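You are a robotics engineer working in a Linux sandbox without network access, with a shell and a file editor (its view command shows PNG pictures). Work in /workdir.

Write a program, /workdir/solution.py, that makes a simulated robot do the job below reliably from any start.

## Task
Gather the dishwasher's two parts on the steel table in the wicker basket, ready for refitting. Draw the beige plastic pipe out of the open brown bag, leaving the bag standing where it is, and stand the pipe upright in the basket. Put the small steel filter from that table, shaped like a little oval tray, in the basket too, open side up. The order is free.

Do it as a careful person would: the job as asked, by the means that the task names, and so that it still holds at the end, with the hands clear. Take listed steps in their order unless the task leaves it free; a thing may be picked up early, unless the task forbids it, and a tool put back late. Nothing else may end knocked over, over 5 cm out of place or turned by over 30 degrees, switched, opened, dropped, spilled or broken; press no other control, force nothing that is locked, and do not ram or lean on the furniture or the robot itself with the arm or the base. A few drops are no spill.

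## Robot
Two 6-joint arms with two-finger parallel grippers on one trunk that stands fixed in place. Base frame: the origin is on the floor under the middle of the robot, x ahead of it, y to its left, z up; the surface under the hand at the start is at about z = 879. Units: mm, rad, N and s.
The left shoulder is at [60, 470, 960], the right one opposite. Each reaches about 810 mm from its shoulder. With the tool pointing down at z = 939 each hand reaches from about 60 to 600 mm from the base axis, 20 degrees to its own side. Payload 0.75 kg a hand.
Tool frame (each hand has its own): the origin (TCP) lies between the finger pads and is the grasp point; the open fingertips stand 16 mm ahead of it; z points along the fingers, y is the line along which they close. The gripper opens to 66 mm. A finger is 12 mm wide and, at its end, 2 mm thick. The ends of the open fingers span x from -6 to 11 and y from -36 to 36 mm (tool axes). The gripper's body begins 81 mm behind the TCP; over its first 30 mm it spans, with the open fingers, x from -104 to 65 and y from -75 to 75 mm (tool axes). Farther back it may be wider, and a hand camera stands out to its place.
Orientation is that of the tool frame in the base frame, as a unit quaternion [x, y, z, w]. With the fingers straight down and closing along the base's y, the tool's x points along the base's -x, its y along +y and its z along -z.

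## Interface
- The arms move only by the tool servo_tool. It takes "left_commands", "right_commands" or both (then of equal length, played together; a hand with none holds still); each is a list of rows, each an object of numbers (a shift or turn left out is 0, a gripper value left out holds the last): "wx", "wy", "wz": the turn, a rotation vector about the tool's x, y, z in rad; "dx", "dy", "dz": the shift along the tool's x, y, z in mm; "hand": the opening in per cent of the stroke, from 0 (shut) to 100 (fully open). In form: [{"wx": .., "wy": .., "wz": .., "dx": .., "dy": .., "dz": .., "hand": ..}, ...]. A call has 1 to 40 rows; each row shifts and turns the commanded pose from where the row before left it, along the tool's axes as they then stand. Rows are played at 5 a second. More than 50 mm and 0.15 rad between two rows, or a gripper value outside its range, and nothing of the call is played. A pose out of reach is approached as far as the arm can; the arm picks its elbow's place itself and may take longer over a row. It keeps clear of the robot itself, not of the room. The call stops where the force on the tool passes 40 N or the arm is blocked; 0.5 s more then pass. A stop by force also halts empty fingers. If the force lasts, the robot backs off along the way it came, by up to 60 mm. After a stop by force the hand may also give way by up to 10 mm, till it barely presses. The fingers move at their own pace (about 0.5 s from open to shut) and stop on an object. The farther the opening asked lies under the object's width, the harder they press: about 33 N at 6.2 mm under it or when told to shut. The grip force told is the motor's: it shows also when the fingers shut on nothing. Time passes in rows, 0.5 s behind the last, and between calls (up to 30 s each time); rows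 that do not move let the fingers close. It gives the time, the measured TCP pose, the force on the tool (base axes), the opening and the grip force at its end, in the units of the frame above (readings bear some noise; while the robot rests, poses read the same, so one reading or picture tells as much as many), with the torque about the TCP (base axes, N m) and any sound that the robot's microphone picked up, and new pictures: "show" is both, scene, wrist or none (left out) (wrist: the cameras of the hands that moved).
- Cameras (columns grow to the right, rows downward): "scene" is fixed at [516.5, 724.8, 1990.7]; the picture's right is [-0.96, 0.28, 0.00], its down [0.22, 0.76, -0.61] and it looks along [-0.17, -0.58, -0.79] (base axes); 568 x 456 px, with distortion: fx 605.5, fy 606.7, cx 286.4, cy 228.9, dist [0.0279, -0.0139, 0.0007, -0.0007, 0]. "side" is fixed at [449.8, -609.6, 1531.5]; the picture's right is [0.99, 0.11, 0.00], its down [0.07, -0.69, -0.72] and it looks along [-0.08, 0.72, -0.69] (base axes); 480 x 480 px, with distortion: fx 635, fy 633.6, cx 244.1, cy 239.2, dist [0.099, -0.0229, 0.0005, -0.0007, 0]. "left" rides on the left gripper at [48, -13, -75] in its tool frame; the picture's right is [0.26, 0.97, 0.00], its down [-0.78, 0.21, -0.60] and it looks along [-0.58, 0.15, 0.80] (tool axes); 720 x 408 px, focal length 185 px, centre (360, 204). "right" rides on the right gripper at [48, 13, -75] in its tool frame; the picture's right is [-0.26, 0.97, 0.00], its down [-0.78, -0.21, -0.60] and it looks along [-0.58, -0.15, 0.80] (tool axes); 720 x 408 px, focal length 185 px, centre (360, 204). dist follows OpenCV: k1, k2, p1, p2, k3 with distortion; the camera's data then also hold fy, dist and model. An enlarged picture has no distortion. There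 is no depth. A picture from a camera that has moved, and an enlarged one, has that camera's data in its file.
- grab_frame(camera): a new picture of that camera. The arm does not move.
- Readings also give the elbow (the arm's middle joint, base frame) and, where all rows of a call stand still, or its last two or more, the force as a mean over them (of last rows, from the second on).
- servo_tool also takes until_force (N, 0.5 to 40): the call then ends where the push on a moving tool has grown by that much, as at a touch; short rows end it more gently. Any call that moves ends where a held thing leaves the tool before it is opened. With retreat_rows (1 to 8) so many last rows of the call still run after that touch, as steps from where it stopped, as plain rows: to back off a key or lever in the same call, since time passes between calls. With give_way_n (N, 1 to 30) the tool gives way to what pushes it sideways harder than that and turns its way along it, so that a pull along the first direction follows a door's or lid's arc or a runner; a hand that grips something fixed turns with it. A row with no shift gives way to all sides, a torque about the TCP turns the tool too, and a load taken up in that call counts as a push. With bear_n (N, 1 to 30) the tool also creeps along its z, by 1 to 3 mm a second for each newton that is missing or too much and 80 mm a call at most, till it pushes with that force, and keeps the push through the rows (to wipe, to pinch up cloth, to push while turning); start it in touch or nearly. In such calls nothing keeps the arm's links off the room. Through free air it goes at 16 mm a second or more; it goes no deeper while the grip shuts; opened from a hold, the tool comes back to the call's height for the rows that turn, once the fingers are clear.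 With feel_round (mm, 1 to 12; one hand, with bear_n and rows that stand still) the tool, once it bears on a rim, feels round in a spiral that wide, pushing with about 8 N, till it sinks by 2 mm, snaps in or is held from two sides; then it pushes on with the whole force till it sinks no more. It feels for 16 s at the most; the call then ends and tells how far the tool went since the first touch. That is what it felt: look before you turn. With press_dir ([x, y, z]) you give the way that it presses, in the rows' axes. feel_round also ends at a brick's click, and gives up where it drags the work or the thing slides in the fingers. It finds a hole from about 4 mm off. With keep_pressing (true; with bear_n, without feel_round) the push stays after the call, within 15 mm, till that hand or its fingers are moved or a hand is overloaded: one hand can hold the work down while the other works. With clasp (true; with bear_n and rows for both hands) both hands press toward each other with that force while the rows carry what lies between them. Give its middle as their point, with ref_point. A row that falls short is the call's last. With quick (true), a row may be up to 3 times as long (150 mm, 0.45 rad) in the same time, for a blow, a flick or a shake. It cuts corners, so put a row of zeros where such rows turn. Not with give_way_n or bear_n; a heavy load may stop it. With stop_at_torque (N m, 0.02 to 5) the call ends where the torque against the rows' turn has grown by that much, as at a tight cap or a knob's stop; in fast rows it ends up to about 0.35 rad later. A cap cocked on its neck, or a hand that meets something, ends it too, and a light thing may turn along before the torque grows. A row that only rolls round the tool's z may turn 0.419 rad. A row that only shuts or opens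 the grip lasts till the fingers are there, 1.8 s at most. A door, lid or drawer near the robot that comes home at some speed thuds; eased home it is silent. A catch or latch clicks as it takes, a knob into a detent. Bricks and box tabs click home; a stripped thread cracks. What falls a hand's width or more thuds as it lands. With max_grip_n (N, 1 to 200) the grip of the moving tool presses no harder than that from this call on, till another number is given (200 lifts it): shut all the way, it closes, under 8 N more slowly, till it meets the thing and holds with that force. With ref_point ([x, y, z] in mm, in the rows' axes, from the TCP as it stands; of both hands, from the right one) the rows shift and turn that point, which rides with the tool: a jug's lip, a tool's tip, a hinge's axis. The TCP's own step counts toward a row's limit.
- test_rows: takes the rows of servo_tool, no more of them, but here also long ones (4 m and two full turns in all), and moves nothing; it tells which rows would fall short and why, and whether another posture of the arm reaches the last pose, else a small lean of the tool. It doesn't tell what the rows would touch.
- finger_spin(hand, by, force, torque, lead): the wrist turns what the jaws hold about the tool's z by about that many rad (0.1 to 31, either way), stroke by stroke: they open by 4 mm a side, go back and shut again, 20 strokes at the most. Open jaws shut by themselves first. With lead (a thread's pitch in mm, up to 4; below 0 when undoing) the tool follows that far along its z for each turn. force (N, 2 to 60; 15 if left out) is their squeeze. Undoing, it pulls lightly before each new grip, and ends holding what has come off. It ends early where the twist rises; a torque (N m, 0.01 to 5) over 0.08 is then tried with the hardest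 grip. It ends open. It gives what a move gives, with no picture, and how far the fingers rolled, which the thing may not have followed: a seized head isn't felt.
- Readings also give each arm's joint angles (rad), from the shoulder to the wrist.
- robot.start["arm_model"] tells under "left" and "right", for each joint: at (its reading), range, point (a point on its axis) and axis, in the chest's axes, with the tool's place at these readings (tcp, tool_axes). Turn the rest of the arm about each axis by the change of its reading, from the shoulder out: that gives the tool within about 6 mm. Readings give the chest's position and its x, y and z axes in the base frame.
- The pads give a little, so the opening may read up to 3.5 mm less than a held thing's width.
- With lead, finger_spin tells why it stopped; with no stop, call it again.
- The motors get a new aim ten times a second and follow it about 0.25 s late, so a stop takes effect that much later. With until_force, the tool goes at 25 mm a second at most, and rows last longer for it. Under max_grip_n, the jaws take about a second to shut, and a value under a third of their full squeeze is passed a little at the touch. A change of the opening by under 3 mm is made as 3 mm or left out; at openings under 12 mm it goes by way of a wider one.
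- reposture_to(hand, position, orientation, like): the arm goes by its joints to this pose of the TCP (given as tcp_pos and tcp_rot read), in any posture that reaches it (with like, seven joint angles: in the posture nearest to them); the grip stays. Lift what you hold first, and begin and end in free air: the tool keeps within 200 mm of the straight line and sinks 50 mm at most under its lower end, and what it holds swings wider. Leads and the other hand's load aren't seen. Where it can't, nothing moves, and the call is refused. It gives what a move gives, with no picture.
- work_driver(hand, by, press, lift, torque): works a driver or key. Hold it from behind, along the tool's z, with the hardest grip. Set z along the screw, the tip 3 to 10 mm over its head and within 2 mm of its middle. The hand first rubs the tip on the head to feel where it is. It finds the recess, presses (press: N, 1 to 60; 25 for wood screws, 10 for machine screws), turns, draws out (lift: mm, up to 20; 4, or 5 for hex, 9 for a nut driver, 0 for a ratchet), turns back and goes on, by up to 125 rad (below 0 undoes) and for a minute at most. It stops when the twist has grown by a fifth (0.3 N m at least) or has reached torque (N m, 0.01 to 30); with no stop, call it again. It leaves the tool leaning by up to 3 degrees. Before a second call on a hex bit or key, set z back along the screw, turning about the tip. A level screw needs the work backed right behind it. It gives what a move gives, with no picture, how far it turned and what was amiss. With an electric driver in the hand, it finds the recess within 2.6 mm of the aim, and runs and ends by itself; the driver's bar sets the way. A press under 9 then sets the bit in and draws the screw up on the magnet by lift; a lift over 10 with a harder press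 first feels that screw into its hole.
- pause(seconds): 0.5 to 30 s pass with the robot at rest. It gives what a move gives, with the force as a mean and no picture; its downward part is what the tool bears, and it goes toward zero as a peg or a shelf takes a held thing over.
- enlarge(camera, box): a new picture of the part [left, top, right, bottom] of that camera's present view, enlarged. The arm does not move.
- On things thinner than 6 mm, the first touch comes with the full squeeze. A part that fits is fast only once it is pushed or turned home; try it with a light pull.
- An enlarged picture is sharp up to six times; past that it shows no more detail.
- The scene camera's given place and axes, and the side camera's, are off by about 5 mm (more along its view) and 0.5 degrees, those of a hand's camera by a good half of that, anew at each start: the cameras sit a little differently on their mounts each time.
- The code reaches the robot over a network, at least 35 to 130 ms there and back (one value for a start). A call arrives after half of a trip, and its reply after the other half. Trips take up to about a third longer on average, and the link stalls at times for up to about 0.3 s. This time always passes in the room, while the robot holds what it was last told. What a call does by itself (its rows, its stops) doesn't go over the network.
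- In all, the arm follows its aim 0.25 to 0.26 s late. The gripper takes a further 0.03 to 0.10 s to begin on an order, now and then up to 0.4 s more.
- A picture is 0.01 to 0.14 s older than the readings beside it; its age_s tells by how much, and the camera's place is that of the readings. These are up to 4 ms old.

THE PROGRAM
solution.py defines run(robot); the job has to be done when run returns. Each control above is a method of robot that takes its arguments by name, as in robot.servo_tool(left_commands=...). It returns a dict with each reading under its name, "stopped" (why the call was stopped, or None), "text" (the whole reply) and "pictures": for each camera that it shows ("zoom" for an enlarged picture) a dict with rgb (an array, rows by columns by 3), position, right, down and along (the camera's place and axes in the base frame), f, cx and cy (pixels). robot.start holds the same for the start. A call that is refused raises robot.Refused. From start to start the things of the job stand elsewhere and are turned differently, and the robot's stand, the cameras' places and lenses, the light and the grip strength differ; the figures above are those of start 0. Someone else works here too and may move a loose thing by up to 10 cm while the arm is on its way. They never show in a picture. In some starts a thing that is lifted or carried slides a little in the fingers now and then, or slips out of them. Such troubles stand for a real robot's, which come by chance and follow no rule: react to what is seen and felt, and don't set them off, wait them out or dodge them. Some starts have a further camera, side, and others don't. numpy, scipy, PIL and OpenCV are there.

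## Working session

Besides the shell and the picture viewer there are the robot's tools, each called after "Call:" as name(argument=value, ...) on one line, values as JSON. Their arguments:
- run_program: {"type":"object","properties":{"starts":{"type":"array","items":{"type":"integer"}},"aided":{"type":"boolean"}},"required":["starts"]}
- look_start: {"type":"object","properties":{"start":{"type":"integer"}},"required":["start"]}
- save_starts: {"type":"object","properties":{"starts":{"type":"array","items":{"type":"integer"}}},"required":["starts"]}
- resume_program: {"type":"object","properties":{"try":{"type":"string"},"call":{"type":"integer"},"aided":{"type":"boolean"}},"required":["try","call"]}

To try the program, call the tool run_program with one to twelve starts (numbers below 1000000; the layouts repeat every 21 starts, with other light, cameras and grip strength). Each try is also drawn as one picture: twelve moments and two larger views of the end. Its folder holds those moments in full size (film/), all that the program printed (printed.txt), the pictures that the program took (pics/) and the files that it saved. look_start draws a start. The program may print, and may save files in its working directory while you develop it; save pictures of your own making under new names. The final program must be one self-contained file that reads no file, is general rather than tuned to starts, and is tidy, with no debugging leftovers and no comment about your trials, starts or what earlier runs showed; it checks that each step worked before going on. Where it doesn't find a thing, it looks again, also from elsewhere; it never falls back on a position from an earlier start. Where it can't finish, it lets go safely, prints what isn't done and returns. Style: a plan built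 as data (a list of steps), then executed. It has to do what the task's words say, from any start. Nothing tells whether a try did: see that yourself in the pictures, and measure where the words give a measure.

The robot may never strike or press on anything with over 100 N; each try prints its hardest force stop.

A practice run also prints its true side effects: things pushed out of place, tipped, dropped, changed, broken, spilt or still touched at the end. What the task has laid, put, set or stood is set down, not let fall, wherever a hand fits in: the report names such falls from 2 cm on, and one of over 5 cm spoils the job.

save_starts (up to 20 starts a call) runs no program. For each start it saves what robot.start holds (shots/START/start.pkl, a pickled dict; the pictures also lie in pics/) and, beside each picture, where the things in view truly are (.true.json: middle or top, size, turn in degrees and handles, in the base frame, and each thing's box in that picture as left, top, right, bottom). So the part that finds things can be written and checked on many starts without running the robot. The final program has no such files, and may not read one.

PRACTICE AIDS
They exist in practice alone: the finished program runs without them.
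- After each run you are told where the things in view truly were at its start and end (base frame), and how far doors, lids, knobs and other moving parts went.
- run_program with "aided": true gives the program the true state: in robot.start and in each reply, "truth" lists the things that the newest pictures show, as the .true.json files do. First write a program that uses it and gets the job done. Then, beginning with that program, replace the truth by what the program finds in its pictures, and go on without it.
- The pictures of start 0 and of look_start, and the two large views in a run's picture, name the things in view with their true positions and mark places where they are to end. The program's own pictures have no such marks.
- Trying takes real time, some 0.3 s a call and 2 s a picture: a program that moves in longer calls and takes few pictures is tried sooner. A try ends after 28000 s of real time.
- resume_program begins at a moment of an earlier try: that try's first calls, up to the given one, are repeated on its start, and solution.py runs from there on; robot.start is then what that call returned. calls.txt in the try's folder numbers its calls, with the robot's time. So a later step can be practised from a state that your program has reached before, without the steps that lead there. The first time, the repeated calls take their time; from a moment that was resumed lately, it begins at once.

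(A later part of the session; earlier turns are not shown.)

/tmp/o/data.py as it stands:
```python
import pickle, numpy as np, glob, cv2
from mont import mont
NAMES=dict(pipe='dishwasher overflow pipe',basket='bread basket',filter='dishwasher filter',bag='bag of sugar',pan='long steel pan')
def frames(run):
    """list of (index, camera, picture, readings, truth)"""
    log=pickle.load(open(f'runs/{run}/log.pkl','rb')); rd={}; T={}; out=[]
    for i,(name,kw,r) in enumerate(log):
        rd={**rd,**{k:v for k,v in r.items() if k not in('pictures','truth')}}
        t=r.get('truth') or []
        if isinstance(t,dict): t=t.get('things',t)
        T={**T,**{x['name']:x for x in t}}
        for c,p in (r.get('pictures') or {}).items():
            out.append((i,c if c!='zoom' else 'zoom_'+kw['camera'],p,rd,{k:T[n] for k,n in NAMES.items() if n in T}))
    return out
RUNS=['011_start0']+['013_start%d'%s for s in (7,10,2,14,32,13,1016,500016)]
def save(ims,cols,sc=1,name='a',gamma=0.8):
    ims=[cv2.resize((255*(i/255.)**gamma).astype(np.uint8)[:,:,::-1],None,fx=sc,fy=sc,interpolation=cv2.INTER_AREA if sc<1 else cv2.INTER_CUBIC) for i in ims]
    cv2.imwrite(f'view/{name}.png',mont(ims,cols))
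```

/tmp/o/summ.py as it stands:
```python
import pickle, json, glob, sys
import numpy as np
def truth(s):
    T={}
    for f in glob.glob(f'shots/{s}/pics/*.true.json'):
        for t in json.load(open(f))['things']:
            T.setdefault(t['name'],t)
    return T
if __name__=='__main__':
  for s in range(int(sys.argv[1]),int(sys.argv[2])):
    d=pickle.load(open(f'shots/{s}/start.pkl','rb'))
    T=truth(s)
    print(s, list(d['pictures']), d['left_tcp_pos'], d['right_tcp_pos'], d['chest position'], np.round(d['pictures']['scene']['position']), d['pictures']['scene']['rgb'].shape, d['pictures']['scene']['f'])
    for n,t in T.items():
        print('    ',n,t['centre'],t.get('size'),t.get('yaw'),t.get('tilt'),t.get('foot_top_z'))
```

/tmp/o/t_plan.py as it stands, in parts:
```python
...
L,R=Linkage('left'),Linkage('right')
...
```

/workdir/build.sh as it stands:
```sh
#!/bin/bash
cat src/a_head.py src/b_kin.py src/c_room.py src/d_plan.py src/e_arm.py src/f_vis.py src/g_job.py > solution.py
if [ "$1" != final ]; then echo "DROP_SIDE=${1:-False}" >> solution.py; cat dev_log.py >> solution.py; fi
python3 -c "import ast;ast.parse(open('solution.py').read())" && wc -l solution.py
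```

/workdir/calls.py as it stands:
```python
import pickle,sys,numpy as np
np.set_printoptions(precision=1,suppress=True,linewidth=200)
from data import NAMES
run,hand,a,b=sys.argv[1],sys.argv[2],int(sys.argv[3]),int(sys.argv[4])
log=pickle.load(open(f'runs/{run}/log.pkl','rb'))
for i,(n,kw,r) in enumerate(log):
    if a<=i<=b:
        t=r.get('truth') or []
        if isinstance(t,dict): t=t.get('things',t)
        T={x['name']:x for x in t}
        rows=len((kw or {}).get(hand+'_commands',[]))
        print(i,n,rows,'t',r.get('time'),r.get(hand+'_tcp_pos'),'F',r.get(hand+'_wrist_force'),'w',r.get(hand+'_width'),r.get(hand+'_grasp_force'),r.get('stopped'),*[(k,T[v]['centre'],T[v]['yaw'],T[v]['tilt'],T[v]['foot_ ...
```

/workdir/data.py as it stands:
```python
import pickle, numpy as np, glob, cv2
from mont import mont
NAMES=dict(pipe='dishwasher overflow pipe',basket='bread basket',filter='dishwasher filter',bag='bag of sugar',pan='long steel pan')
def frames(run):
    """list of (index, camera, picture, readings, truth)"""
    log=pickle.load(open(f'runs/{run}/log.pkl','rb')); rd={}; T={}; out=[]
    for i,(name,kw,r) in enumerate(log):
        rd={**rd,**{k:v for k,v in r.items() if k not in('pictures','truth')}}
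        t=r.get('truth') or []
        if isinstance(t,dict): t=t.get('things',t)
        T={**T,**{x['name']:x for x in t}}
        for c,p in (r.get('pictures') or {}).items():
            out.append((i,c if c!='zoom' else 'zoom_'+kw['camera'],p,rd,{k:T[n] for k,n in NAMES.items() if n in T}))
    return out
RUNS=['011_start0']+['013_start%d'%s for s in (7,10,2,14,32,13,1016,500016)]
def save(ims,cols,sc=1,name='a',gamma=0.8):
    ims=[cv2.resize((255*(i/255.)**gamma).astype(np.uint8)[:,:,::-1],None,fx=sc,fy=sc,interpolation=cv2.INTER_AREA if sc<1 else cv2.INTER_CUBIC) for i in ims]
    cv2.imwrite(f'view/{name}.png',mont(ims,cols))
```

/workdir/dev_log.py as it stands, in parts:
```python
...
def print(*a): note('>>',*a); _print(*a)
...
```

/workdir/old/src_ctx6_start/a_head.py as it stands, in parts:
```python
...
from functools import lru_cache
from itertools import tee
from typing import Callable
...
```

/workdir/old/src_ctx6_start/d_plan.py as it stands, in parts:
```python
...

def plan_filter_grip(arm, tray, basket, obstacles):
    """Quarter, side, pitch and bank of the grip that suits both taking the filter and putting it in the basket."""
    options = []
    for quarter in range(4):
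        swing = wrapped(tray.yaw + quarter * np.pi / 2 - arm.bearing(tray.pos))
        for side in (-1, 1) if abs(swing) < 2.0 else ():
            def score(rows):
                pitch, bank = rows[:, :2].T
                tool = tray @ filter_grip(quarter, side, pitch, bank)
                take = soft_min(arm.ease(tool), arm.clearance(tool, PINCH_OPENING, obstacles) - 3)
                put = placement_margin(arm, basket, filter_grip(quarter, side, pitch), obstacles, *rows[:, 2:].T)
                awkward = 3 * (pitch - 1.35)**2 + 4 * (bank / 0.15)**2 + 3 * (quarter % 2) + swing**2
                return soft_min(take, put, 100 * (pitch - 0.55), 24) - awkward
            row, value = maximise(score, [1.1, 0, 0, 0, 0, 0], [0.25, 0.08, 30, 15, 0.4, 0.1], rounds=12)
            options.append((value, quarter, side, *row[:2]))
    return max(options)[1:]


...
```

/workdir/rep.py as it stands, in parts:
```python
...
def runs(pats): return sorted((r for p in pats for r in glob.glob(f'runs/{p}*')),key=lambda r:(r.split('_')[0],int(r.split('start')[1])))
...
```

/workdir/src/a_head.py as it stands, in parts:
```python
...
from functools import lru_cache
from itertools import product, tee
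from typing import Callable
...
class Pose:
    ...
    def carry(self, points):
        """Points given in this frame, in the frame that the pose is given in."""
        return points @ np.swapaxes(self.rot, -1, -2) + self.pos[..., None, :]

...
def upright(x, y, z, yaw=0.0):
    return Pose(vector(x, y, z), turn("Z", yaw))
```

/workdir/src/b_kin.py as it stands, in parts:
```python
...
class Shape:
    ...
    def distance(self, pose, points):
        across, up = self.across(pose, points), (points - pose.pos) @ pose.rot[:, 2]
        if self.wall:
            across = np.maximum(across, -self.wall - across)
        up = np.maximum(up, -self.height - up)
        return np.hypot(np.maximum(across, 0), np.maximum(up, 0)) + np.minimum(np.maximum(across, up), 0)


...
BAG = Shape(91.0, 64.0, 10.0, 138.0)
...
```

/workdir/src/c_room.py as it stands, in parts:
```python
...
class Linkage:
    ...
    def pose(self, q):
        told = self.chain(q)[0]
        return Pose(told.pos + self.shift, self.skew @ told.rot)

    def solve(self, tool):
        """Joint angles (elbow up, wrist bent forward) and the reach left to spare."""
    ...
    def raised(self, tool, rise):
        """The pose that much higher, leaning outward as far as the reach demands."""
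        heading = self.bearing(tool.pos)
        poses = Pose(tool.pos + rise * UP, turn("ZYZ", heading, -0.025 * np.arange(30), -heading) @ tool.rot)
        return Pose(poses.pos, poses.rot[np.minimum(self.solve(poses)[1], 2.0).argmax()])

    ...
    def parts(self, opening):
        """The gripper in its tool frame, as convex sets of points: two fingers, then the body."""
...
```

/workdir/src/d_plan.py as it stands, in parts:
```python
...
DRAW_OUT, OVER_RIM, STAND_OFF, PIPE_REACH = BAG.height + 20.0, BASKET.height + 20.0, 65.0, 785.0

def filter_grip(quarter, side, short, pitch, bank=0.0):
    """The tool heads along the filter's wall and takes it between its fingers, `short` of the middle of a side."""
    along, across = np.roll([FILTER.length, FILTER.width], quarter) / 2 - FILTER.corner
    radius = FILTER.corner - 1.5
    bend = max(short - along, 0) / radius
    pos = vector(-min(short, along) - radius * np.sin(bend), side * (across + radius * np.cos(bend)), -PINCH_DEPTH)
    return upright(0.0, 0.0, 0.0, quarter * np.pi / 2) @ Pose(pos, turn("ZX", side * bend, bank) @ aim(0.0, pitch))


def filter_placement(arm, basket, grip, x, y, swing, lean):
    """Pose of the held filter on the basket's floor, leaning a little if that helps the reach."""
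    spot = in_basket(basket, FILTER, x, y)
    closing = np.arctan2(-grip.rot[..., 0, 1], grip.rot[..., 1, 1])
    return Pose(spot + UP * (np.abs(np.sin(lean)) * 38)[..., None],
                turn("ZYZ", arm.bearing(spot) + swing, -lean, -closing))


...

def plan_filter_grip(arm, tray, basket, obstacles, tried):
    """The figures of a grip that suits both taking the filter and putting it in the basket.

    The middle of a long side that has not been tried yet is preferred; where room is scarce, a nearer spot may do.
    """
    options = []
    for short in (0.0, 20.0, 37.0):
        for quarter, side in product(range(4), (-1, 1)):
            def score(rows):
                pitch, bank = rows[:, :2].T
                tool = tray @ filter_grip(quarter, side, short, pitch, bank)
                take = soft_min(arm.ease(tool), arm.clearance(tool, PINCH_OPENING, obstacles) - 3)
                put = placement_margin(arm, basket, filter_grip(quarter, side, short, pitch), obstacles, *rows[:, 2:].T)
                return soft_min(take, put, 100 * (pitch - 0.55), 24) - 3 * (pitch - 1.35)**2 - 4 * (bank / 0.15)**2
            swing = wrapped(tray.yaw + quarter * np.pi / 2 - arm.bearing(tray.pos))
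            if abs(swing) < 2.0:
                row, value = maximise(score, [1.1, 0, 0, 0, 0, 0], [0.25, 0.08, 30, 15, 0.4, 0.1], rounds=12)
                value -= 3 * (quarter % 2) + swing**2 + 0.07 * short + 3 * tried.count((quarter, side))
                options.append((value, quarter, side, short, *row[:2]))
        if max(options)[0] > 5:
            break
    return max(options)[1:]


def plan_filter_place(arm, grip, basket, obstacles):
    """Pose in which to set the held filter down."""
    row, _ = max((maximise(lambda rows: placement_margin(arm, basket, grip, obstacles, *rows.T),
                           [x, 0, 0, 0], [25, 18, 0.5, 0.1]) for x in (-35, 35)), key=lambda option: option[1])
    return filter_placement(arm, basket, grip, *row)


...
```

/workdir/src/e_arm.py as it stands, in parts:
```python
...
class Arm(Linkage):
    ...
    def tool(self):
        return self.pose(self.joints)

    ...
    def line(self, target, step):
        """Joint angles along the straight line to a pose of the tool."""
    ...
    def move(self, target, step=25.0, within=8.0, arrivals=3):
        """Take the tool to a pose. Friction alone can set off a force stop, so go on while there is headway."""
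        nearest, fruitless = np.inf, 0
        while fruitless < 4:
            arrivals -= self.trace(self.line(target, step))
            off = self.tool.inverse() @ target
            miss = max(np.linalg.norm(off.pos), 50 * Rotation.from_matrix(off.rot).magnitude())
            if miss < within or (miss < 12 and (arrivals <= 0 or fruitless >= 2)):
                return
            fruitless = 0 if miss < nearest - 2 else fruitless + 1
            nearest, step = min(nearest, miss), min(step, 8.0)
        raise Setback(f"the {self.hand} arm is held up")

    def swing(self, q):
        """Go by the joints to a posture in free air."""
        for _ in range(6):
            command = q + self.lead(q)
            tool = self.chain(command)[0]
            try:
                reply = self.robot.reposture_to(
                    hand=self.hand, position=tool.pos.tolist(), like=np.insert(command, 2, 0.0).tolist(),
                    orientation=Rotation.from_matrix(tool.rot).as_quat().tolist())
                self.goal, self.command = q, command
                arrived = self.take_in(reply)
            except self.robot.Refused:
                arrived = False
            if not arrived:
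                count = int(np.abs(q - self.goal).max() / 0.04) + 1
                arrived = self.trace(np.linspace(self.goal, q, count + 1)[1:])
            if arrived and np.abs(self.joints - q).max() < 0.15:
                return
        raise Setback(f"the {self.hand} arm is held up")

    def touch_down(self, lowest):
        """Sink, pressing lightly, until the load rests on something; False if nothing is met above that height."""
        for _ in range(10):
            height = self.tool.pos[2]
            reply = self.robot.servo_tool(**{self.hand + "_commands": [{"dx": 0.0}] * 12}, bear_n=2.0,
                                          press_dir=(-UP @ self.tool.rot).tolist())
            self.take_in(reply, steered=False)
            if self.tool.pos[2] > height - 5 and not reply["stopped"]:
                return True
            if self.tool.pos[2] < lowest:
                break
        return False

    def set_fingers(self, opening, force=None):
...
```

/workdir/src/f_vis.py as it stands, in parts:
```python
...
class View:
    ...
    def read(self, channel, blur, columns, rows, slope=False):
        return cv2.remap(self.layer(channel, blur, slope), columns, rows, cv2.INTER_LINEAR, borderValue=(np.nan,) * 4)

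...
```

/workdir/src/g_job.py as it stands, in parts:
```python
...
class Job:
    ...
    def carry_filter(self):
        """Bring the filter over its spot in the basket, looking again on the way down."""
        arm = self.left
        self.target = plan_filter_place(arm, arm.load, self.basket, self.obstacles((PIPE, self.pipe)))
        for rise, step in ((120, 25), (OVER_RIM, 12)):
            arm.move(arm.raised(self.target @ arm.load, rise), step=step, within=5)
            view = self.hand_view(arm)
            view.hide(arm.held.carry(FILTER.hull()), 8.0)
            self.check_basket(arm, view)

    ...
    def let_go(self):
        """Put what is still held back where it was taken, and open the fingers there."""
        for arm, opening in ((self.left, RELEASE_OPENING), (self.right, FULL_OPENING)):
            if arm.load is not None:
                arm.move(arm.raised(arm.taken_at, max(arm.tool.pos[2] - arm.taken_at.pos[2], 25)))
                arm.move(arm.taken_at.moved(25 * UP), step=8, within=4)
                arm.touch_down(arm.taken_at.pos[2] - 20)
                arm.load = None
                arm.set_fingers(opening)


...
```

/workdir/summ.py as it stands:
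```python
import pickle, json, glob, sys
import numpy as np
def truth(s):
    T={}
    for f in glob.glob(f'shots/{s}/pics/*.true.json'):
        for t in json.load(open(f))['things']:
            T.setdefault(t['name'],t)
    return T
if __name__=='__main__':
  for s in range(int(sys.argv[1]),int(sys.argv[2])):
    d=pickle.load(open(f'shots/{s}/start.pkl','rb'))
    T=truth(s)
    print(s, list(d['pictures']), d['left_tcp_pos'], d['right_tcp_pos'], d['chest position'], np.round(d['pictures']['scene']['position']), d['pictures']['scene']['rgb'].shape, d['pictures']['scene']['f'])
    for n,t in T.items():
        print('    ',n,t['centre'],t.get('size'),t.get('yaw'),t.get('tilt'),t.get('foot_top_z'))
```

```bash
cd /workdir && python3 calls.py 021_start52 right 36 52 bag | cut -c1-200; python3 calls.py 021_start52 right 65 85 bag pipe | cut -c1-260; echo; python3 calls.py 021_start49 left 25 36 pan | cut -c1-200
```

```text
36 grab_frame 0 t None None F None w None None None ('bag', [620.0, -100.0, 948.0], 180.0, 0, [879.0, 1017.0])
37 servo_tool 0 t 76.5 [374.2, -567.5, 1093.1] F [1.0, -0.3, -0.5] w 65.9 0.0 None ('bag', [620.0, -100.0, 948.0], 180.0, 0, [879.0, 1017.0])
38 reposture_to 0 t 78.8 [374.2, -567.5, 1093.2] F [0.6, -0.5, 0.5] w 65.9 0.1 None
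39 reposture_to 0 t 81.2 [374.2, -567.5, 1093.2] F [1.3, -0.8, -0.8] w 65.9 0.2 None
40 enlarge 0 t None None F None w None None None
41 enlarge 0 t None None F None w None None None
42 reposture_to 0 t 87.1 [296.2, -242.6, 1091.7] F [0.5, -2.0, -1.4] w 65.9 0.0 None ('bag', [620.0, -100.0, 948.0], 180.0, 0, [879.0, 1017.0])
43 reposture_to 0 t 90.0 [297.1, -239.1, 1061.8] F [7.4, 7.1, 4.2] w 65.9 0.1 None ('bag', [620.0, -100.0, 948.0], 180.0, 0, [879.0, 1017.0])
44 reposture_to 0 t 93.3 [531.8, -138.3, 1110.9] F [-10.0, -8.3, -0.1] w 65.9 0.0 None ('bag', [620.0, -100.0, 948.0], 180.0, 0, [879.0, 1017.0])
45 servo_tool 4 t 94.7 [532.0, -138.2, 1111.3] F [-9.5, -8.6, 1.4] w 65.9 0.0 None ('bag', [620.0, -100.0, 948.0], 180.0, 0, [879.0, 1017.0])
46 grab_frame 0 t None None F None w None None None ('bag', [620.0, -100.0, 948.0], 180.0, 0, [879.0, 1017.0])
47 reposture_to 0 t 97.4 [535.0, 18.2, 1108.8] F [-11.4, -14.0, -0.3] w 65.9 0.1 None ('bag', [620.0, -100.0, 948.0], 180.0, 0, [879.0, 1017.0])
48 grab_frame 0 t None None F None w None None None ('bag', [620.0, -100.0, 948.0], 180.0, 0, [879.0, 1017.0])
49 reposture_to 0 t 98.9 [536.4, -131.3, 1096.8] F [12.2, 11.9, -2.7] w 65.9 0.0 None ('bag', [620.0, -100.0, 948.0], 180.0, 0, [879.0, 1017.0])
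50 grab_frame 0 t None None F None w None None None ('bag', [620.0, -100.0, 948.0], 180.0, 0, [879.0, 1017.0])
51 servo_tool 8 t 102.8 [570.1, -121.6, 1068.2] F [4.0, 4.3, -2.0] w 65.9 0.0 None ('bag', [620.0, -100.0, 948.0], 180.0, 0, [879.0, 1017.0])
52 grab_frame 0 t None None F None w None None None ('bag', [620.0, -100.0, 948.0], 180.0, 0, [879.0, 1017.0])
65 servo_tool 5 t 126.2 [658.7, -3.8, 1139.9] F [-9.3, -11.9, -0.5] w 36.2 12.7 None ('pipe', [647.0, -2.0, 1068.0], -171.0, 0, [982.0, 1154.0]) ('bag', [620.0, -100.0, 948.0], -180.0, 0, [879.0, 1017.0])
66 servo_tool 11 t 129.1 [657.4, -4.3, 1061.7] F [10.2, 8.7, -7.7] w 36.2 12.8 None ('pipe', [642.0, -2.0, 987.0], -171.0, 2, [900.0, 1074.0]) ('bag', [620.0, -100.0, 948.0], -180.0, 0, [879.0, 1017.0])
67 servo_tool 5 t 130.7 [659.0, -5.0, 1075.3] F [6.5, 4.7, -2.6] w 36.2 13.3 None ('pipe', [645.0, -2.0, 1000.0], -171.0, 1, [914.0, 1087.0]) ('bag', [620.0, -100.0, 948.0], -180.0, 0, [879.0, 1017.0])
68 servo_tool 12 t 133.7 [656.4, -5.2, 1052.0] F [6.6, 3.9, 1.1] w 36.2 13.0 None ('pipe', [643.0, -2.0, 975.0], -170.0, 1, [888.0, 1061.0]) ('bag', [620.0, -100.0, 948.0], -180.0, 0, [879.0, 1017.0])
69 servo_tool 12 t 136.7 [656.1, -7.6, 1047.7] F [8.6, 7.9, 7.4] w 36.2 13.2 None ('pipe', [642.0, -4.0, 969.0], -171.0, 1, [883.0, 1056.0]) ('bag', [620.0, -100.0, 948.0], -180.0, 0, [879.0, 1017.0])
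70 grab_frame 0 t None None F None w None None None ('pipe', [642.0, -4.0, 969.0], -171.0, 1, [883.0, 1056.0]) ('bag', [620.0, -100.0, 948.0], -180.0, 0, [879.0, 1017.0])
71 servo_tool 4 t 139.1 [655.4, -6.9, 1038.4] F [-3.8, -1.6, 9.6] w 45.1 0.0 None ('pipe', [641.0, -3.0, 969.0], -171.0, 0, [883.0, 1055.0]) ('bag', [623.0, -100.0, 947.0], 180.0, 0, [878.0, 1016.0])
72 servo_tool 4 t 140.9 [655.6, -8.1, 1036.4] F [-6.8, -4.8, 4.9] w 65.9 0.0 None ('pipe', [641.0, -3.0, 969.0], -171.0, 0, [883.0, 1055.0]) ('bag', [625.0, -100.0, 946.0], 180.0, 0, [877.0, 1016.0])
73 servo_tool 10 t 143.5 [602.4, -41.6, 1030.8] F [3.9, 1.4, 0.2] w 65.9 0.1 None ('pipe', [641.0, -3.0, 969.0], -171.0, 0, [883.0, 1055.0]) ('bag', [600.0, -105.0, 948.0], -167.0, 0, [879.0, 1017.0])
74 servo_tool 5 t 145.1 [599.1, -37.9, 1038.4] F [-7.9, -5.8, 0.1] w 65.9 0.0 None ('pipe', [641.0, -3.0, 969.0], -171.0, 0, [883.0, 1055.0]) ('bag', [600.0, -105.0, 948.0], -167.0, 0, [879.0, 1017.0])
75 servo_tool 5 t 146.8 [597.0, -35.4, 1044.6] F [-3.8, -1.8, 1.3] w 65.9 0.1 None ('pipe', [641.0, -3.0, 969.0], -171.0, 0, [883.0, 1055.0]) ('bag', [600.0, -105.0, 948.0], -167.0, 0, [879.0, 1017.0])
76 servo_tool 5 t 148.4 [600.3, -40.7, 1051.6] F [3.5, 2.5, 4.3] w 65.9 0.1 None ('pipe', [641.0, -3.0, 969.0], -171.0, 0, [883.0, 1055.0]) ('bag', [600.0, -105.0, 948.0], -167.0, 0, [879.0, 1017.0])
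77 grab_frame 0 t None None F None w None None None ('pipe', [641.0, -3.0, 969.0], -171.0, 0, [883.0, 1055.0]) ('bag', [600.0, -105.0, 948.0], -167.0, 0, [879.0, 1017.0])
78 servo_tool 9 t 151.2 [548.4, -69.4, 1087.8] F [-8.8, -9.8, -1.6] w 65.9 0.0 None ('pipe', [641.0, -3.0, 969.0], -171.0, 0, [883.0, 1055.0]) ('bag', [600.0, -105.0, 948.0], -167.0, 0, [879.0, 1017.0])
79 servo_tool 5 t 152.8 [548.4, -66.4, 1095.8] F [-0.6, -0.4, 5.2] w 65.9 0.1 None ('pipe', [641.0, -3.0, 969.0], -171.0, 0, [883.0, 1055.0]) ('bag', [600.0, -105.0, 948.0], -167.0, 0, [879.0, 1017.0])
80 reposture_to 0 t 156.1 [289.0, -232.8, 1066.9] F [6.7, 9.1, 3.9] w 65.9 0.1 None ('pipe', [641.0, -3.0, 969.0], -171.0, 0, [883.0, 1055.0]) ('bag', [600.0, -105.0, 948.0], -167.0, 0, [879.0, 1017.0])
81 reposture_to 0 t 159.0 [285.7, -236.7, 1098.0] F [-5.4, -4.9, -7.9] w 65.9 0.0 None ('pipe', [641.0, -3.0, 969.0], -171.0, 0, [883.0, 1055.0]) ('bag', [600.0, -105.0, 948.0], -167.0, 0, [879.0, 1017.0])
82 reposture_to 0 t 161.0 [371.3, -565.3, 1099.6] F [-3.2, 3.7, -2.8] w 65.9 0.1 None ('pipe', [641.0, -3.0, 969.0], -171.0, 0, [883.0, 1055.0])
83 enlarge 0 t None None F None w None None None ('pipe', [641.0, -3.0, 969.0], -171.0, 0, [883.0, 1055.0])
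84 enlarge 0 t None None F None w None None None ('pipe', [641.0, -3.0, 969.0], -171.0, 0, [883.0, 1055.0])
85 enlarge 0 t None None F None w None None None ('pipe', [641.0, -3.0, 969.0], -171.0, 0, [883.0, 1055.0])

25 servo_tool 7 t 61.7 [511.1, 275.2, 957.7] F [-11.1, 8.7, -5.5] w 33.0 0.0 None ('pan', [500.0, 418.0, 929.0], -180.0, 0, [879.0, 979.0])
26 grab_frame 0 t None None F None w None None None ('pan', [500.0, 418.0, 929.0], -180.0, 0, [879.0, 979.0])
27 servo_tool 6 t 63.9 [511.8, 274.8, 934.5] F [-1.9, 0.8, -0.7] w 33.0 0.1 None ('pan', [500.0, 418.0, 929.0], -180.0, 0, [879.0, 979.0])
28 grab_frame 0 t None None F None w None None None ('pan', [500.0, 418.0, 929.0], -180.0, 0, [879.0, 979.0])
29 servo_tool 8 t 66.2 [510.8, 275.8, 899.0] F [-2.4, 2.4, -1.6] w 33.0 0.0 None ('pan', [500.0, 418.0, 929.0], -180.0, 0, [879.0, 979.0])
30 servo_tool 4 t 68.6 [511.4, 275.6, 899.1] F [8.6, -6.2, 1.4] w 3.5 18.0 None ('pan', [500.0, 418.0, 929.0], -180.0, 0, [879.0, 979.0])
31 servo_tool 13 t 71.8 [512.2, 274.2, 1027.8] F [11.0, -10.4, 4.7] w 2.4 16.8 None ('pan', [500.0, 422.0, 929.0], 180.0, 0, [879.0, 979.0])
32 servo_tool 22 t 77.0 [641.1, 40.1, 1026.0] F [-19.9, 14.3, -8.2] w 2.4 17.0 None ('pan', [500.0, 422.0, 929.0], 180.0, 0, [879.0, 979.0])
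33 grab_frame 0 t None None F None w None None None ('pan', [500.0, 422.0, 929.0], 180.0, 0, [879.0, 979.0])
34 enlarge 0 t None None F None w None None None ('pan', [500.0, 422.0, 929.0], 180.0, 0, [879.0, 979.0])
35 servo_tool 8 t 80.0 [654.8, 41.2, 992.4] F [2.2, -1.5, -0.9] w 2.4 17.3 None ('pan', [500.0, 422.0, 929.0], 180.0, 0, [879.0, 979.0])
36 grab_frame 0 t None None F None w None None None ('pan', [500.0, 422.0, 929.0], 180.0, 0, [879.0, 979.0])
```

```bash
cd /workdir && cat > t3.py <<'EOF'
from t_plan import *
log=pickle.load(open('runs/021_start52/log.pkl','rb'))
bag=upright(620.,-100.,1017.)
for i in (66,69,71,72,73):
    R.skew=Rotation.from_rotvec(np.radians([4.2,.9,1.5])).as_matrix(); R.shift=np.array([2-14.,-1+3.,-3.])
    t=R.pose(np.delete(log[i][2]['right_joint angles'],2))
    print(i,t.pos,'heading %.0f pitch %.2f'%(np.degrees(np.arctan2(t.rot[1,2],t.rot[0,2])),np.arcsin(-t.rot[2,2])))
    for k,p in enumerate(R.parts(round(log[i][2]['right_width']))):
        P=t.carry(p); d=BAG.distance(bag,P); print('    ',k,'%.0f'%d.min(),p[d.argmin()],P[d.argmin()])
EOF
python3 t3.py; ls runs/021_start52 runs/021_start52/film; grep -n "== " runs/021_start52/notes.txt | tail -12
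```

```text
66 [ 645.7    -1.73 1057.75] heading 28 pitch 0.10
     0 61 [-21. -24. -80.] [ 562.17  -18.3  1044.86]
     1 20 [-26.57  44.15 -51.2 ] [ 618.61  -65.78 1036.75]
     2 28 [-20.    43.43 -72.  ] [ 600.5   -74.36 1045.4 ]
     3 12 [-62.  22. -98.] [ 563.96  -69.47 1006.15]
     4 88 [ 39.  24. -65.] [ 602.87  -50.87 1103.28]
     5 18 [ -34.   30. -100.] [ 568.35  -76.04 1034.25]
69 [ 644.17   -4.74 1044.65] heading 27 pitch 0.03
     0 53 [-21. -24. -80.] [ 561.49  -20.39 1026.29]
     1 2 [-26.57  44.15 -51.2 ] [ 618.27  -67.61 1019.09]
     2 9 [-20.  76. -72.] [ 614.7  -105.44 1025.9 ]
     3 11 [-62.  22. -98.] [565.44 -69.65 985.31]
     4 69 [ 39.    24.   -79.67] [ 585.79  -62.63 1085.7 ]
     5 6 [ -34.   30. -100.] [ 568.23  -77.57 1013.26]
71 [ 643.71   -4.6  1035.41] heading 27 pitch 0.04
     0 57 [-21.  -28.5 -80. ] [ 558.87  -16.42 1017.6 ]
     1 -5 [-26.24  49.63 -60.8 ] [ 611.57  -77.17 1011.98]
     2 2 [-20.    43.43 -72.  ] [ 599.    -76.65 1018.65]
     3 11 [-62.  22. -98.] [564.64 -70.51 977.65]
     4 61 [ 39.    24.   -79.67] [ 585.31  -61.49 1077.81]
     5 7 [ -34.   30. -100.] [ 567.5   -77.87 1005.75]
72 [ 643.85   -5.63 1033.53] heading 27 pitch 0.05
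     0 66 [-21. -39. -80.] [ 554.14   -8.29 1016.03]
     1 -7 [-26.57  59.15 -51.2 ] [ 624.63  -82.35 1009.66]
     2 0 [-20.    32.57 -72.  ] [ 594.2   -68.14 1017.04]
     3 11 [-62.  22. -98.] [564.66 -71.78 976.23]
     4 60 [ 39.    24.   -79.67] [ 585.73  -62.52 1076.29]
     5 7 [ -34.   30. -100.] [ 567.64  -79.08 1004.33]
73 [ 591.05  -39.29 1026.95] heading 27 pitch 0.09
     0 57 [-15.29 -34.86 -12.8 ] [ 562.82  -14.81 1012.24]
     1 -8 [-22.3   53.56 -32.  ] [ 585.12 -102.71 1008.72]
     2 21 [-20.  76. -72.] [ 559.84 -140.51 1015.11]
     3 65 [-62.  22. -98.] [ 509.27 -106.43  974.65]
     4 62 [ 39.  24. -65.] [ 546.93  -87.53 1072.21]
     5 60 [ -12.67   30.   -100.  ] [ 514.72 -111.58 1024.1 ]
runs/021_start52:
calls.txt
film
film.png
log.pkl
marks.pkl
notes.txt
pics
printed.txt
solution.py

runs/021_start52/film:
00_0s.png
01_10s.png
02_24s.png
03_45s.png
04_59s.png
05_70s.png
06_82s.png
07_97s.png
08_111s.png
09_131s.png
10_147s.png
11_163s.png
49:== look #41 t81.2
54:== face the pipe #42 t81.2
58:== look into the basket #47 t94.7
63:== reach for the pipe #51 t98.9
69:== draw the pipe out of the bag #57 t107.3
72:== carry the pipe over the basket #60 t116.9
79:== stand the pipe #66 t126.2
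86:== withdraw #78 t148.4
89:== look #83 t161.0
94:== last look #84 t161.0
100:== last look #85 t161.0
106:== withdraw #86 t161.0
```

View /workdir/runs/021_start52/film.png

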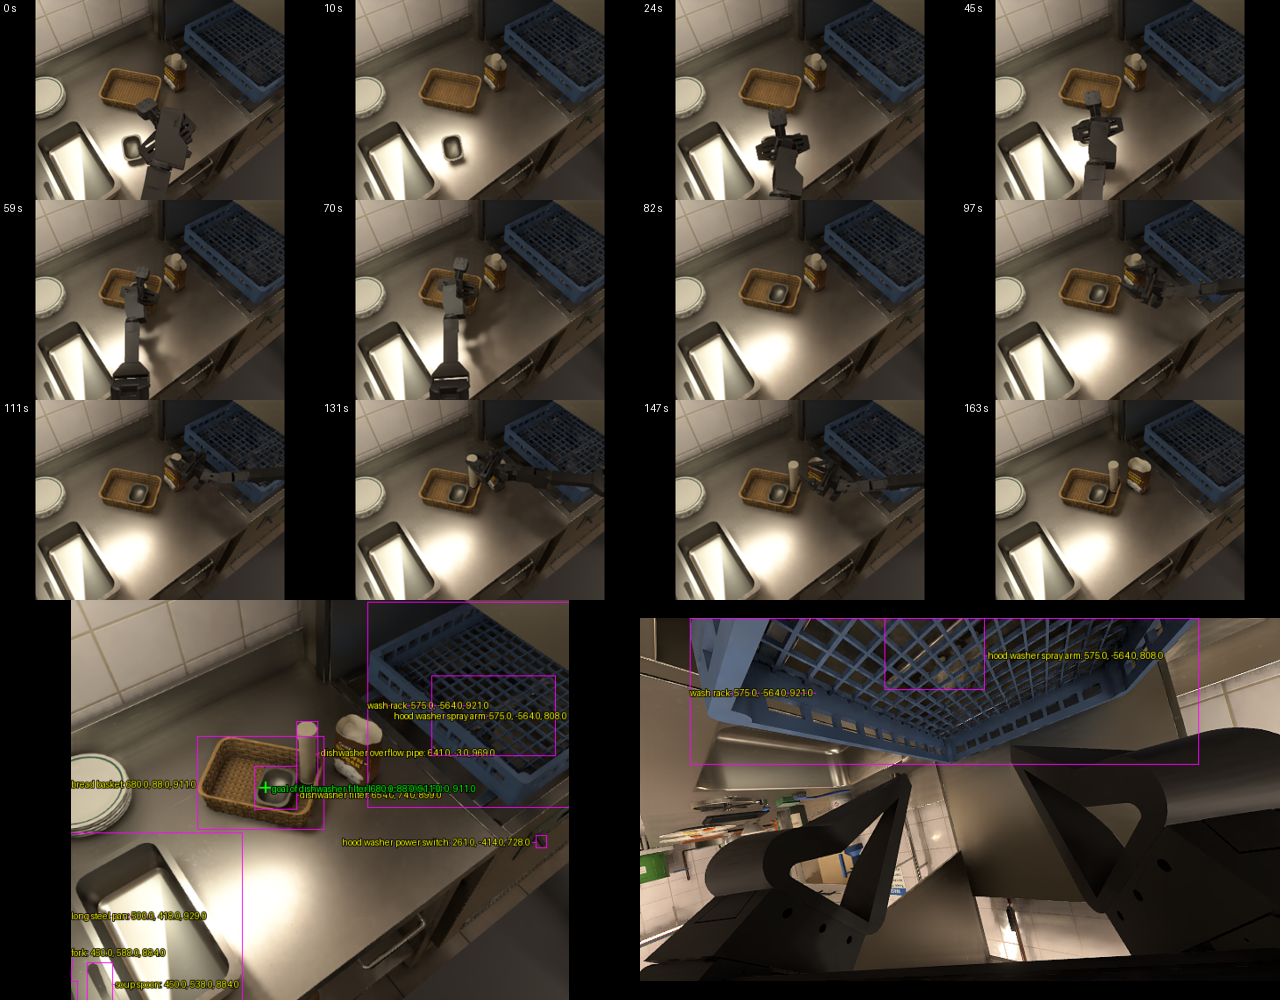

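```bash
cd /workdir && cat > sink.py <<'EOF'
import pickle,sys,numpy as np
from rep import runs
np.set_printoptions(precision=0,suppress=True,linewidth=200)
for r in runs(sys.argv[1:]):
    log=pickle.load(open(r+'/log.pkl','rb')); out=[]
    for hand in('left','right'):
        I=[i for i,(n,kw,rep) in enumerate(log) if kw and 'bear_n' in kw and hand+'_commands' in kw]
        if not I: continue
        i=I[-1]; z0=log[i][2][hand+'_tcp_pos'][2]
        zs=[(rep[hand+'_tcp_pos'][2]-z0) for n,kw,rep in log[i+1:i+8] if n=='servo_tool' and hand+'_commands' in kw][:5]
        out.append('%s n%d %s'%(hand[0],len(I),np.array(zs)))
    print('%-16s'%r[5:],*['%-36s'%o for o in out])
EOF
python3 sink.py 020 021; python3 - <<'EOF'
import pickle
log=pickle.load(open('/workdir/runs/021_start52/log.pkl','rb'))
for i in (68,69,71): print(log[i][2]['text'][:900].replace('\n',' | ')); print(list(log[i][2].keys())); print()
EOF
```

```text
020_start2100    l n3 [ -0.  76. 120. 133.]           r n3 [-4. -4. 16. 24. 26.]          
020_start2101    l n3 [ -5.  85. 140.]                r n4 [ 0.  1. 22. 32. 43.]          
020_start2102    r n3 [ 0.  1.  9. 15. 22.]          
020_start2103    l n3 [ -4.  70.  72. 132.]           r n2 [-3. -3. 17. 27. 32.]          
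020_start2104    l n3 [ -0.  64.  64.  85. 113.]      r n3 [ 0.  0. 18. 30. 48.]          
020_start2105    l n2 [ -0.  64. 114.]                r n2 [ 1.  0. 16. 25. 28.]          
020_start2106    l n3 [-1. 67. 63. 70. 90.]           r n3 [-0. -0. 18. 27. 50.]          
020_start2107    l n3 [ -0.  52.  58.  70. 124.]      r n3 [-3. -5. -5.  6. 44.]          
020_start2108    l n3 [  0.  64. 124.]                r n3 [ 0.  0. 17. 30. 47.]          
020_start2109    l n3 [  1.  69.  72. 137.]           r n3 [-4. -5.  9. 19. 26.]          
020_start2110    l n3 [  1.  66.  68.  71. 133.]      r n2 [ -9. -12. -23. -13.  -7.]     
020_start2111    l n2 [-5. 63. 67. 68. 75.]           r n4 [-0. -0. 13. 20. 48.]          
021_start2       l n3 [ -1.  70.  79. 139.]           r n3 [ 0. -0.  9. 17. 23.]          
021_start23      l n3 [ -1.  54.  70. 125. 143.]      r n3 [ 0.  1.  5. 14. 21.]          
021_start44      l n2 [ -4.  62. 120.]                r n3 [ 0.  0.  8. 16. 24.]          
021_start49      l n3 [  0.  54.  59.  70. 131.]      r n3 [ -4.  -4. -10.   0.   6.]     
021_start52      l n3 [  0.  67.  67.  76. 135.]      r n2 [ -9. -11. -17.  -9.  -3.]     
021_start56      l n3 [ -2.  78.  70.  84. 137.]      r n2 [ -8. -11.  -1.  11.  18.]     
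021_start65      l n2 [ -3.  68. 136.]                r n3 [ 0. -0.  6. 20. 19.]          
021_start86      l n3 [ -2.  71.  77. 127. 141.]      r n3 [-0. -0.  5. 14. 20.]          
021_start2102    r n3 [ 0.  0.  4. 15. 16.]          
021_start2110    l n3 [  0.  59. 113. 109. 116.]      r n2 [-12. -16. -32. -20. -13.]     
time: 133.7 | left_tcp_pos: [290.8, 707.8, 1096.6] | left_tcp_rot: [-0.352, 0.834, 0.166, 0.39] | left_wrist_force: [2.5, 1.0, 0.1] | left_mean force: [1.53, 1.56, 0.03] | left_torque: [0.01, 0.0, 0.01] | left_width: 19.8 | left_grasp_force: 0.0 | left_joint angles: [-0.798, -0.606, 0.0, 2.231, -0.009, 0.641, 0.007] | left_elbow: [-25.0, 383.0, 1241.1] | right_tcp_pos: [656.4, -5.2, 1052.0] | right_tcp_rot: [0.711, 0.19, 0.664, -0.129] | right_wrist_force: [6.6, 3.9, 1.1] | right_mean force: [7.08, 7.18, -2.03] | right_torque: [0.02, 0.12, 0.32] | right_width: 36.2 | right_grasp_force: 13.0 | right_joint angles: [0.735, 0.859, 0.0, 0.855, -1.763, 0.286, -1.415] | right_elbow: [256.9, -292.0, 1111.1] | right joints allow a turn about the tool's z of: [4.363, -1.571] | chest position: [0.1, -0.0, 960.1] | chest axes: [[1.0, 0.0, 0.0], [0.0, 1.0, 0.0], [0.0, 0.0, 1.0]]
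['stopped', 'text', 'time', 'left_tcp_pos', 'left_tcp_rot', 'left_wrist_force', 'left_mean force', 'left_torque', 'left_width', 'left_grasp_force', 'left_joint angles', 'left_elbow', 'right_tcp_pos', 'right_tcp_rot', 'right_wrist_force', 'right_mean force', 'right_torque', 'right_width', 'right_grasp_force', 'right_joint angles', 'right_elbow', "right joints allow a turn about the tool's z of", 'chest position', 'chest axes', 'truth', 'pictures']

time: 136.7 | left_tcp_pos: [290.8, 707.8, 1096.7] | left_tcp_rot: [-0.353, 0.834, 0.167, 0.391] | left_wrist_force: [0.8, 1.5, -0.4] | left_mean force: [1.38, 1.24, -0.04] | left_torque: [0.0, 0.01, -0.03] | left_width: 19.8 | left_grasp_force: 0.1 | left_joint angles: [-0.798, -0.606, 0.0, 2.231, -0.009, 0.641, 0.007] | left_elbow: [-25.0, 383.0, 1241.1] | right_tcp_pos: [656.1, -7.6, 1047.7] | right_tcp_rot: [0.701, 0.182, 0.676, -0.134] | right_wrist_force: [8.6, 7.9, 7.4] | right_mean force: [6.7, 5.51, 4.33] | right_torque: [0.09, 0.14, 0.23] | right_width: 36.2 | right_grasp_force: 13.2 | right_joint angles: [0.735, 0.857, 0.0, 0.894, -1.988, 0.312, -1.182] | right_elbow: [256.9, -292.0, 1111.1] | right joints allow a turn about the tool's z of: [4.189, -1.92] | chest position: [-0.1, -0.0, 960.1] | chest axes: [[1.0, 0.0, 0.0002], [0.0, 1.0, 0.0], [-0.0002, 0.0, 1.0]]
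['stopped', 'text', 'time', 'left_tcp_pos', 'left_tcp_rot', 'left_wrist_force', 'left_mean force', 'left_torque', 'left_width', 'left_grasp_force', 'left_joint angles', 'left_elbow', 'right_tcp_pos', 'right_tcp_rot', 'right_wrist_force', 'right_mean force', 'right_torque', 'right_width', 'right_grasp_force', 'right_joint angles', 'right_elbow', "right joints allow a turn about the tool's z of", 'chest position', 'chest axes', 'truth', 'pictures']

time: 139.1 | left_tcp_pos: [290.8, 707.8, 1096.7] | left_tcp_rot: [-0.353, 0.834, 0.167, 0.391] | left_wrist_force: [1.0, 1.8, 0.3] | left_mean force: [1.45, 1.34, 0.04] | left_torque: [0.0, 0.0, 0.0] | left_width: 19.8 | left_grasp_force: 0.0 | left_joint angles: [-0.798, -0.606, 0.0, 2.231, -0.009, 0.641, 0.007] | left_elbow: [-25.0, 383.0, 1241.1] | right_tcp_pos: [655.4, -6.9, 1038.4] | right_tcp_rot: [0.704, 0.188, 0.673, -0.126] | right_wrist_force: [-3.8, -1.6, 9.6] | right_mean force: [-0.11, 0.56, 5.83] | right_torque: [-0.52, 0.29, -0.06] | right_width: 45.1 | right_grasp_force: 0.0 | right_joint angles: [0.737, 0.864, 0.0, 0.904, -1.993, 0.319, -1.189] | right_elbow: [257.8, -291.1, 1110.0] | right joints allow a turn about the tool's z of: [4.189, -1.92] | chest position: [-0.1, -0.0, 960.1] | chest axes: [[1.0, 0.0, 0.0002], [0.0, 1.0, 0.0], [-0.0002, 0.0, 1.0]]
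['stopped', 'text', 'time', 'left_tcp_pos', 'left_tcp_rot', 'left_wrist_force', 'left_mean force', 'left_torque', 'left_width', 'left_grasp_force', 'left_joint angles', 'left_elbow', 'right_tcp_pos', 'right_tcp_rot', 'right_wrist_force', 'right_mean force', 'right_torque', 'right_width', 'right_grasp_force', 'right_joint angles', 'right_elbow', "right joints allow a turn about the tool's z of", 'chest position', 'chest axes', 'truth', 'pictures']
```

```bash
cd /workdir && python3 - <<'EOF'
old=open('old/src_ctx6_start/d_plan.py').read()
p='src/d_plan.py'; s=open(p).read()
def part(t,a,b): return t[t.index(a):t.index(b)]
s=s.replace(part(s,'def filter_grip(','def filter_placement('),part(old,'def filter_grip(','def filter_placement('))
s=s.replace(part(s,'def plan_filter_grip(','def plan_filter_place('),part(old,'def plan_filter_grip(','def plan_filter_place('))
s=s.replace('''def plan_filter_grip(arm, tray, basket, obstacles):
    """Quarter, side, pitch and bank of the grip that suits both taking the filter and putting it in the basket."""
''','''def plan_filter_grip(arm, tray, basket, obstacles, tried):
    """Quarter, side, pitch and bank of a grip that suits both taking and placing the filter; rather a wall untried."""
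''').replace('options.append((value, quarter, side, *row[:2]))','options.append((value - 3 * tried.count((quarter, side)), quarter, side, *row[:2]))')
open(p,'w').write(s)
p='src/a_head.py'; s=open(p).read()
s=s.replace('from itertools import product, tee','from itertools import tee')
open(p,'w').write(s)

p='src/e_arm.py'; s=open(p).read()
s=s.replace('''            if self.tool.pos[2] > height - 5 and not reply["stopped"]:
                return True
            if self.tool.pos[2] < lowest:
                break
        return False
''','''            resting = self.tool.pos[2] > height - 5 and not reply["stopped"]
            if resting or self.tool.pos[2] < lowest:
                break
        self.swing(self.joints)  # Ends the push, which would make the hand sag once it opens.
        return resting
''')
s=s.replace('''    def touch_down(''','''    def travel(self, target):
        """Take the tool through free air to a pose; by the joints, if no straight line leads there."""
        try:
            self.line(target, 25.0)
        except Setback:
            self.swing(self.solve(target)[0])
        self.move(target, within=5)

    def touch_down(''')
s=s.replace('"""Go by the joints to a posture in free air."""','"""Go by the joints to a posture."""')
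open(p,'w').write(s)

p='src/g_job.py'; s=open(p).read()
s=s.replace('''        for rise, step in ((120, 25), (OVER_RIM, 12)):
            arm.move(arm.raised(self.target @ arm.load, rise), step=step, within=5)
''','''        for rise in (120, OVER_RIM):
            arm.travel(arm.raised(self.target @ arm.load, rise))
''')
s=s.replace('arm.move(arm.raised(arm.taken_at, max(','arm.travel(arm.raised(arm.taken_at, max(')
open(p,'w').write(s)
EOF
./build.sh; diff old/src_ctx6_start/d_plan.py src/d_plan.py; python3 calls.py 020_start2102 left 9 40 filter | cut -c1-210 | head -40
```

```text
1425 solution.py
35,36c35,36
< def plan_filter_grip(arm, tray, basket, obstacles):
<     """Quarter, side, pitch and bank of the grip that suits both taking the filter and putting it in the basket."""
---
> def plan_filter_grip(arm, tray, basket, obstacles, tried):
>     """Quarter, side, pitch and bank of a grip that suits both taking and placing the filter; rather a wall untried."""
49c49
<             options.append((value, quarter, side, *row[:2]))
---
>             options.append((value - 3 * tried.count((quarter, side)), quarter, side, *row[:2]))
62c62
<     return Pose(vector(0.0, 0.0, -np.interp(pitch, [0.1, 0.3], [11.0, 15.0])), aim(0.0, pitch, np.pi))
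---
>     return Pose(vector(0.0, 0.0, -np.interp(pitch, [0.0, 0.3], [8.0, 15.0])), aim(0.0, pitch, np.pi))
77,79c77,79
<     return soft_min(*map(arm.ease, poses), -100 * arm.solve(tool)[0][..., 3],
<                     *(arm.clearance(pose, FULL_OPENING, obstacles) + allowance
<                       for pose, allowance in zip(poses, (tight, 0, 0))))
---
>     gripping = np.minimum(*(arm.clearance(tool, opening, obstacles) for opening in (FULL_OPENING, PIPE.width)))
>     return soft_min(*map(arm.ease, poses), -100 * arm.solve(tool)[0][..., 3], gripping + tight,
>                     *(arm.clearance(pose, FULL_OPENING, obstacles) for pose in poses[1:]))
9 reposture_to 0 t 19.0 [630.2, 271.5, 1045.9] F [-28.5, 12.7, -12.0] w 65.9 0.1 None ('filter', [674.0, 256.0, 895.0], -15.0, 0, [879.0, 911.0])
10 grab_frame 0 t None None F None w None None None ('filter', [674.0, 256.0, 895.0], -15.0, 0, [879.0, 911.0])
11 servo_tool 4 t 22.5 [631.1, 271.6, 1045.8] F [-26.3, 11.4, -11.3] w 32.9 0.1 None ('filter', [674.0, 256.0, 895.0], -15.0, 0, [879.0, 911.0])
12 servo_tool 7 t 24.5 [630.5, 266.3, 973.8] F [-21.8, 9.8, -6.4] w 32.9 0.1 None ('filter', [737.0, 221.0, 895.0], -15.0, 0, [879.0, 911.0])
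13 servo_tool 5 t 26.1 [631.4, 266.6, 969.3] F [10.9, -5.1, 4.3] w 32.9 0.0 None ('filter', [737.0, 221.0, 895.0], -15.0, 0, [879.0, 911.0])
14 grab_frame 0 t None None F None w None None None ('filter', [737.0, 221.0, 895.0], -15.0, 0, [879.0, 911.0])
15 servo_tool 10 t 29.1 [631.1, 266.8, 1060.5] F [-11.8, 5.3, -2.8] w 32.9 0.1 None ('filter', [737.0, 221.0, 895.0], -15.0, 0, [879.0, 911.0])
16 servo_tool 5 t 30.6 [631.4, 266.2, 1055.6] F [-11.7, 5.0, -4.5] w 32.9 0.0 None ('filter', [737.0, 221.0, 895.0], -15.0, 0, [879.0, 911.0])
17 reposture_to 0 t 32.9 [370.3, 352.0, 1128.2] F [9.7, -5.0, 8.6] w 32.9 0.0 None ('filter', [737.0, 221.0, 895.0], -15.0, 0, [879.0, 911.0])
18 reposture_to 0 t 35.0 [290.8, 706.6, 1089.2] F [7.5, 6.0, 6.9] w 32.9 0.0 None ('filter', [737.0, 221.0, 895.0], -15.0, 0, [879.0, 911.0])
19 enlarge 0 t None None F None w None None None ('filter', [737.0, 221.0, 895.0], -15.0, 0, [879.0, 911.0])
20 reposture_to 0 t 38.7 [346.5, 313.1, 1130.0] F [-8.4, 5.7, -10.1] w 32.9 0.1 None ('filter', [737.0, 221.0, 895.0], -15.0, 0, [879.0, 911.0])
21 grab_frame 0 t None None F None w None None None ('filter', [737.0, 221.0, 895.0], -15.0, 0, [879.0, 911.0])
22 reposture_to 0 t 43.0 [749.0, 257.3, 1041.0] F [-27.9, 6.5, -5.5] w 32.9 0.0 None ('filter', [737.0, 221.0, 895.0], -15.0, 0, [879.0, 911.0])
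23 grab_frame 0 t None None F None w None None None ('filter', [737.0, 221.0, 895.0], -15.0, 0, [879.0, 911.0])
24 reposture_to 0 t 45.6 [376.8, 367.1, 1128.9] F [11.5, -2.9, 6.4] w 32.9 0.0 None ('filter', [737.0, 221.0, 895.0], -15.0, 0, [879.0, 911.0])
25 reposture_to 0 t 47.6 [290.8, 706.5, 1088.9] F [8.1, 7.0, 6.9] w 32.9 0.1 None ('filter', [737.0, 221.0, 895.0], -15.0, 0, [879.0, 911.0])
26 enlarge 0 t None None F None w None None None ('filter', [737.0, 221.0, 895.0], -15.0, 0, [879.0, 911.0])
27 reposture_to 0 t 50.6 [347.0, 313.0, 1129.8] F [-6.9, 5.2, -10.7] w 32.9 0.1 None ('filter', [737.0, 221.0, 895.0], -15.0, 0, [879.0, 911.0])
28 grab_frame 0 t None None F None w None None None ('filter', [737.0, 221.0, 895.0], -15.0, 0, [879.0, 911.0])
29 reposture_to 0 t 55.0 [724.6, 196.9, 1046.0] F [-20.5, 9.6, -4.0] w 32.9 0.0 None ('filter', [737.0, 221.0, 895.0], -15.0, 0, [879.0, 911.0])
30 grab_frame 0 t None None F None w None None None ('filter', [737.0, 221.0, 895.0], -15.0, 0, [879.0, 911.0])
31 reposture_to 0 t 57.5 [725.1, 196.4, 1028.7] F [24.3, -9.3, 5.5] w 32.9 0.1 None ('filter', [737.0, 221.0, 895.0], -15.0, 0, [879.0, 911.0])
32 grab_frame 0 t None None F None w None None None ('filter', [737.0, 221.0, 895.0], -15.0, 0, [879.0, 911.0])
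33 servo_tool 4 t 59.2 [724.8, 196.2, 1027.7] F [22.2, -9.2, 6.7] w 32.9 0.0 None ('filter', [737.0, 221.0, 895.0], -15.0, 0, [879.0, 911.0])
34 servo_tool 7 t 61.2 [725.0, 190.3, 953.4] F [12.1, -4.4, 0.2] w 32.9 0.1 None ('filter', [737.0, 221.0, 895.0], -15.0, 0, [879.0, 911.0])
35 servo_tool 5 t 62.8 [724.7, 189.4, 955.2] F [17.4, -9.9, 0.5] w 32.9 0.1 None ('filter', [737.0, 221.0, 895.0], -15.0, 0, [879.0, 911.0])
36 servo_tool 5 t 64.4 [724.7, 189.9, 962.8] F [23.4, -12.0, 3.6] w 32.9 0.1 None ('filter', [737.0, 221.0, 895.0], -15.0, 0, [879.0, 911.0])
37 grab_frame 0 t None None F None w None None None ('filter', [737.0, 221.0, 895.0], -15.0, 0, [879.0, 911.0])
38 servo_tool 5 t 66.3 [724.2, 190.7, 939.4] F [23.0, -11.1, 4.3] w 32.9 0.1 None ('filter', [737.0, 221.0, 895.0], -15.0, 0, [879.0, 911.0])
39 grab_frame 0 t None None F None w None None None ('filter', [737.0, 221.0, 895.0], -15.0, 0, [879.0, 911.0])
40 servo_tool 8 t 68.7 [729.6, 192.0, 935.5] F [0.8, 0.5, 9.8] w 32.9 0.1 None ('filter', [737.0, 221.0, 895.0], -15.0, 0, [879.0, 911.0])
```

```bash
cd /workdir && python3 - <<'EOF'
p='src/e_arm.py'; s=open(p).read()
s=s.replace('def travel(self, target):','def travel(self, target, step=25.0):').replace('self.line(target, 25.0)','self.line(target, step)').replace('self.move(target, within=5)','self.move(target, step, within=5)')
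open(p,'w').write(s)
p='src/g_job.py'; s=open(p).read()
s=s.replace('''        for rise in (120, OVER_RIM):
            arm.travel(arm.raised(self.target @ arm.load, rise))
''','''        for rise, step in ((120, 25), (OVER_RIM, 12)):
            arm.travel(arm.raised(self.target @ arm.load, rise), step)
''')
open(p,'w').write(s)
EOF
./build.sh
```

```text
1425 solution.py
```

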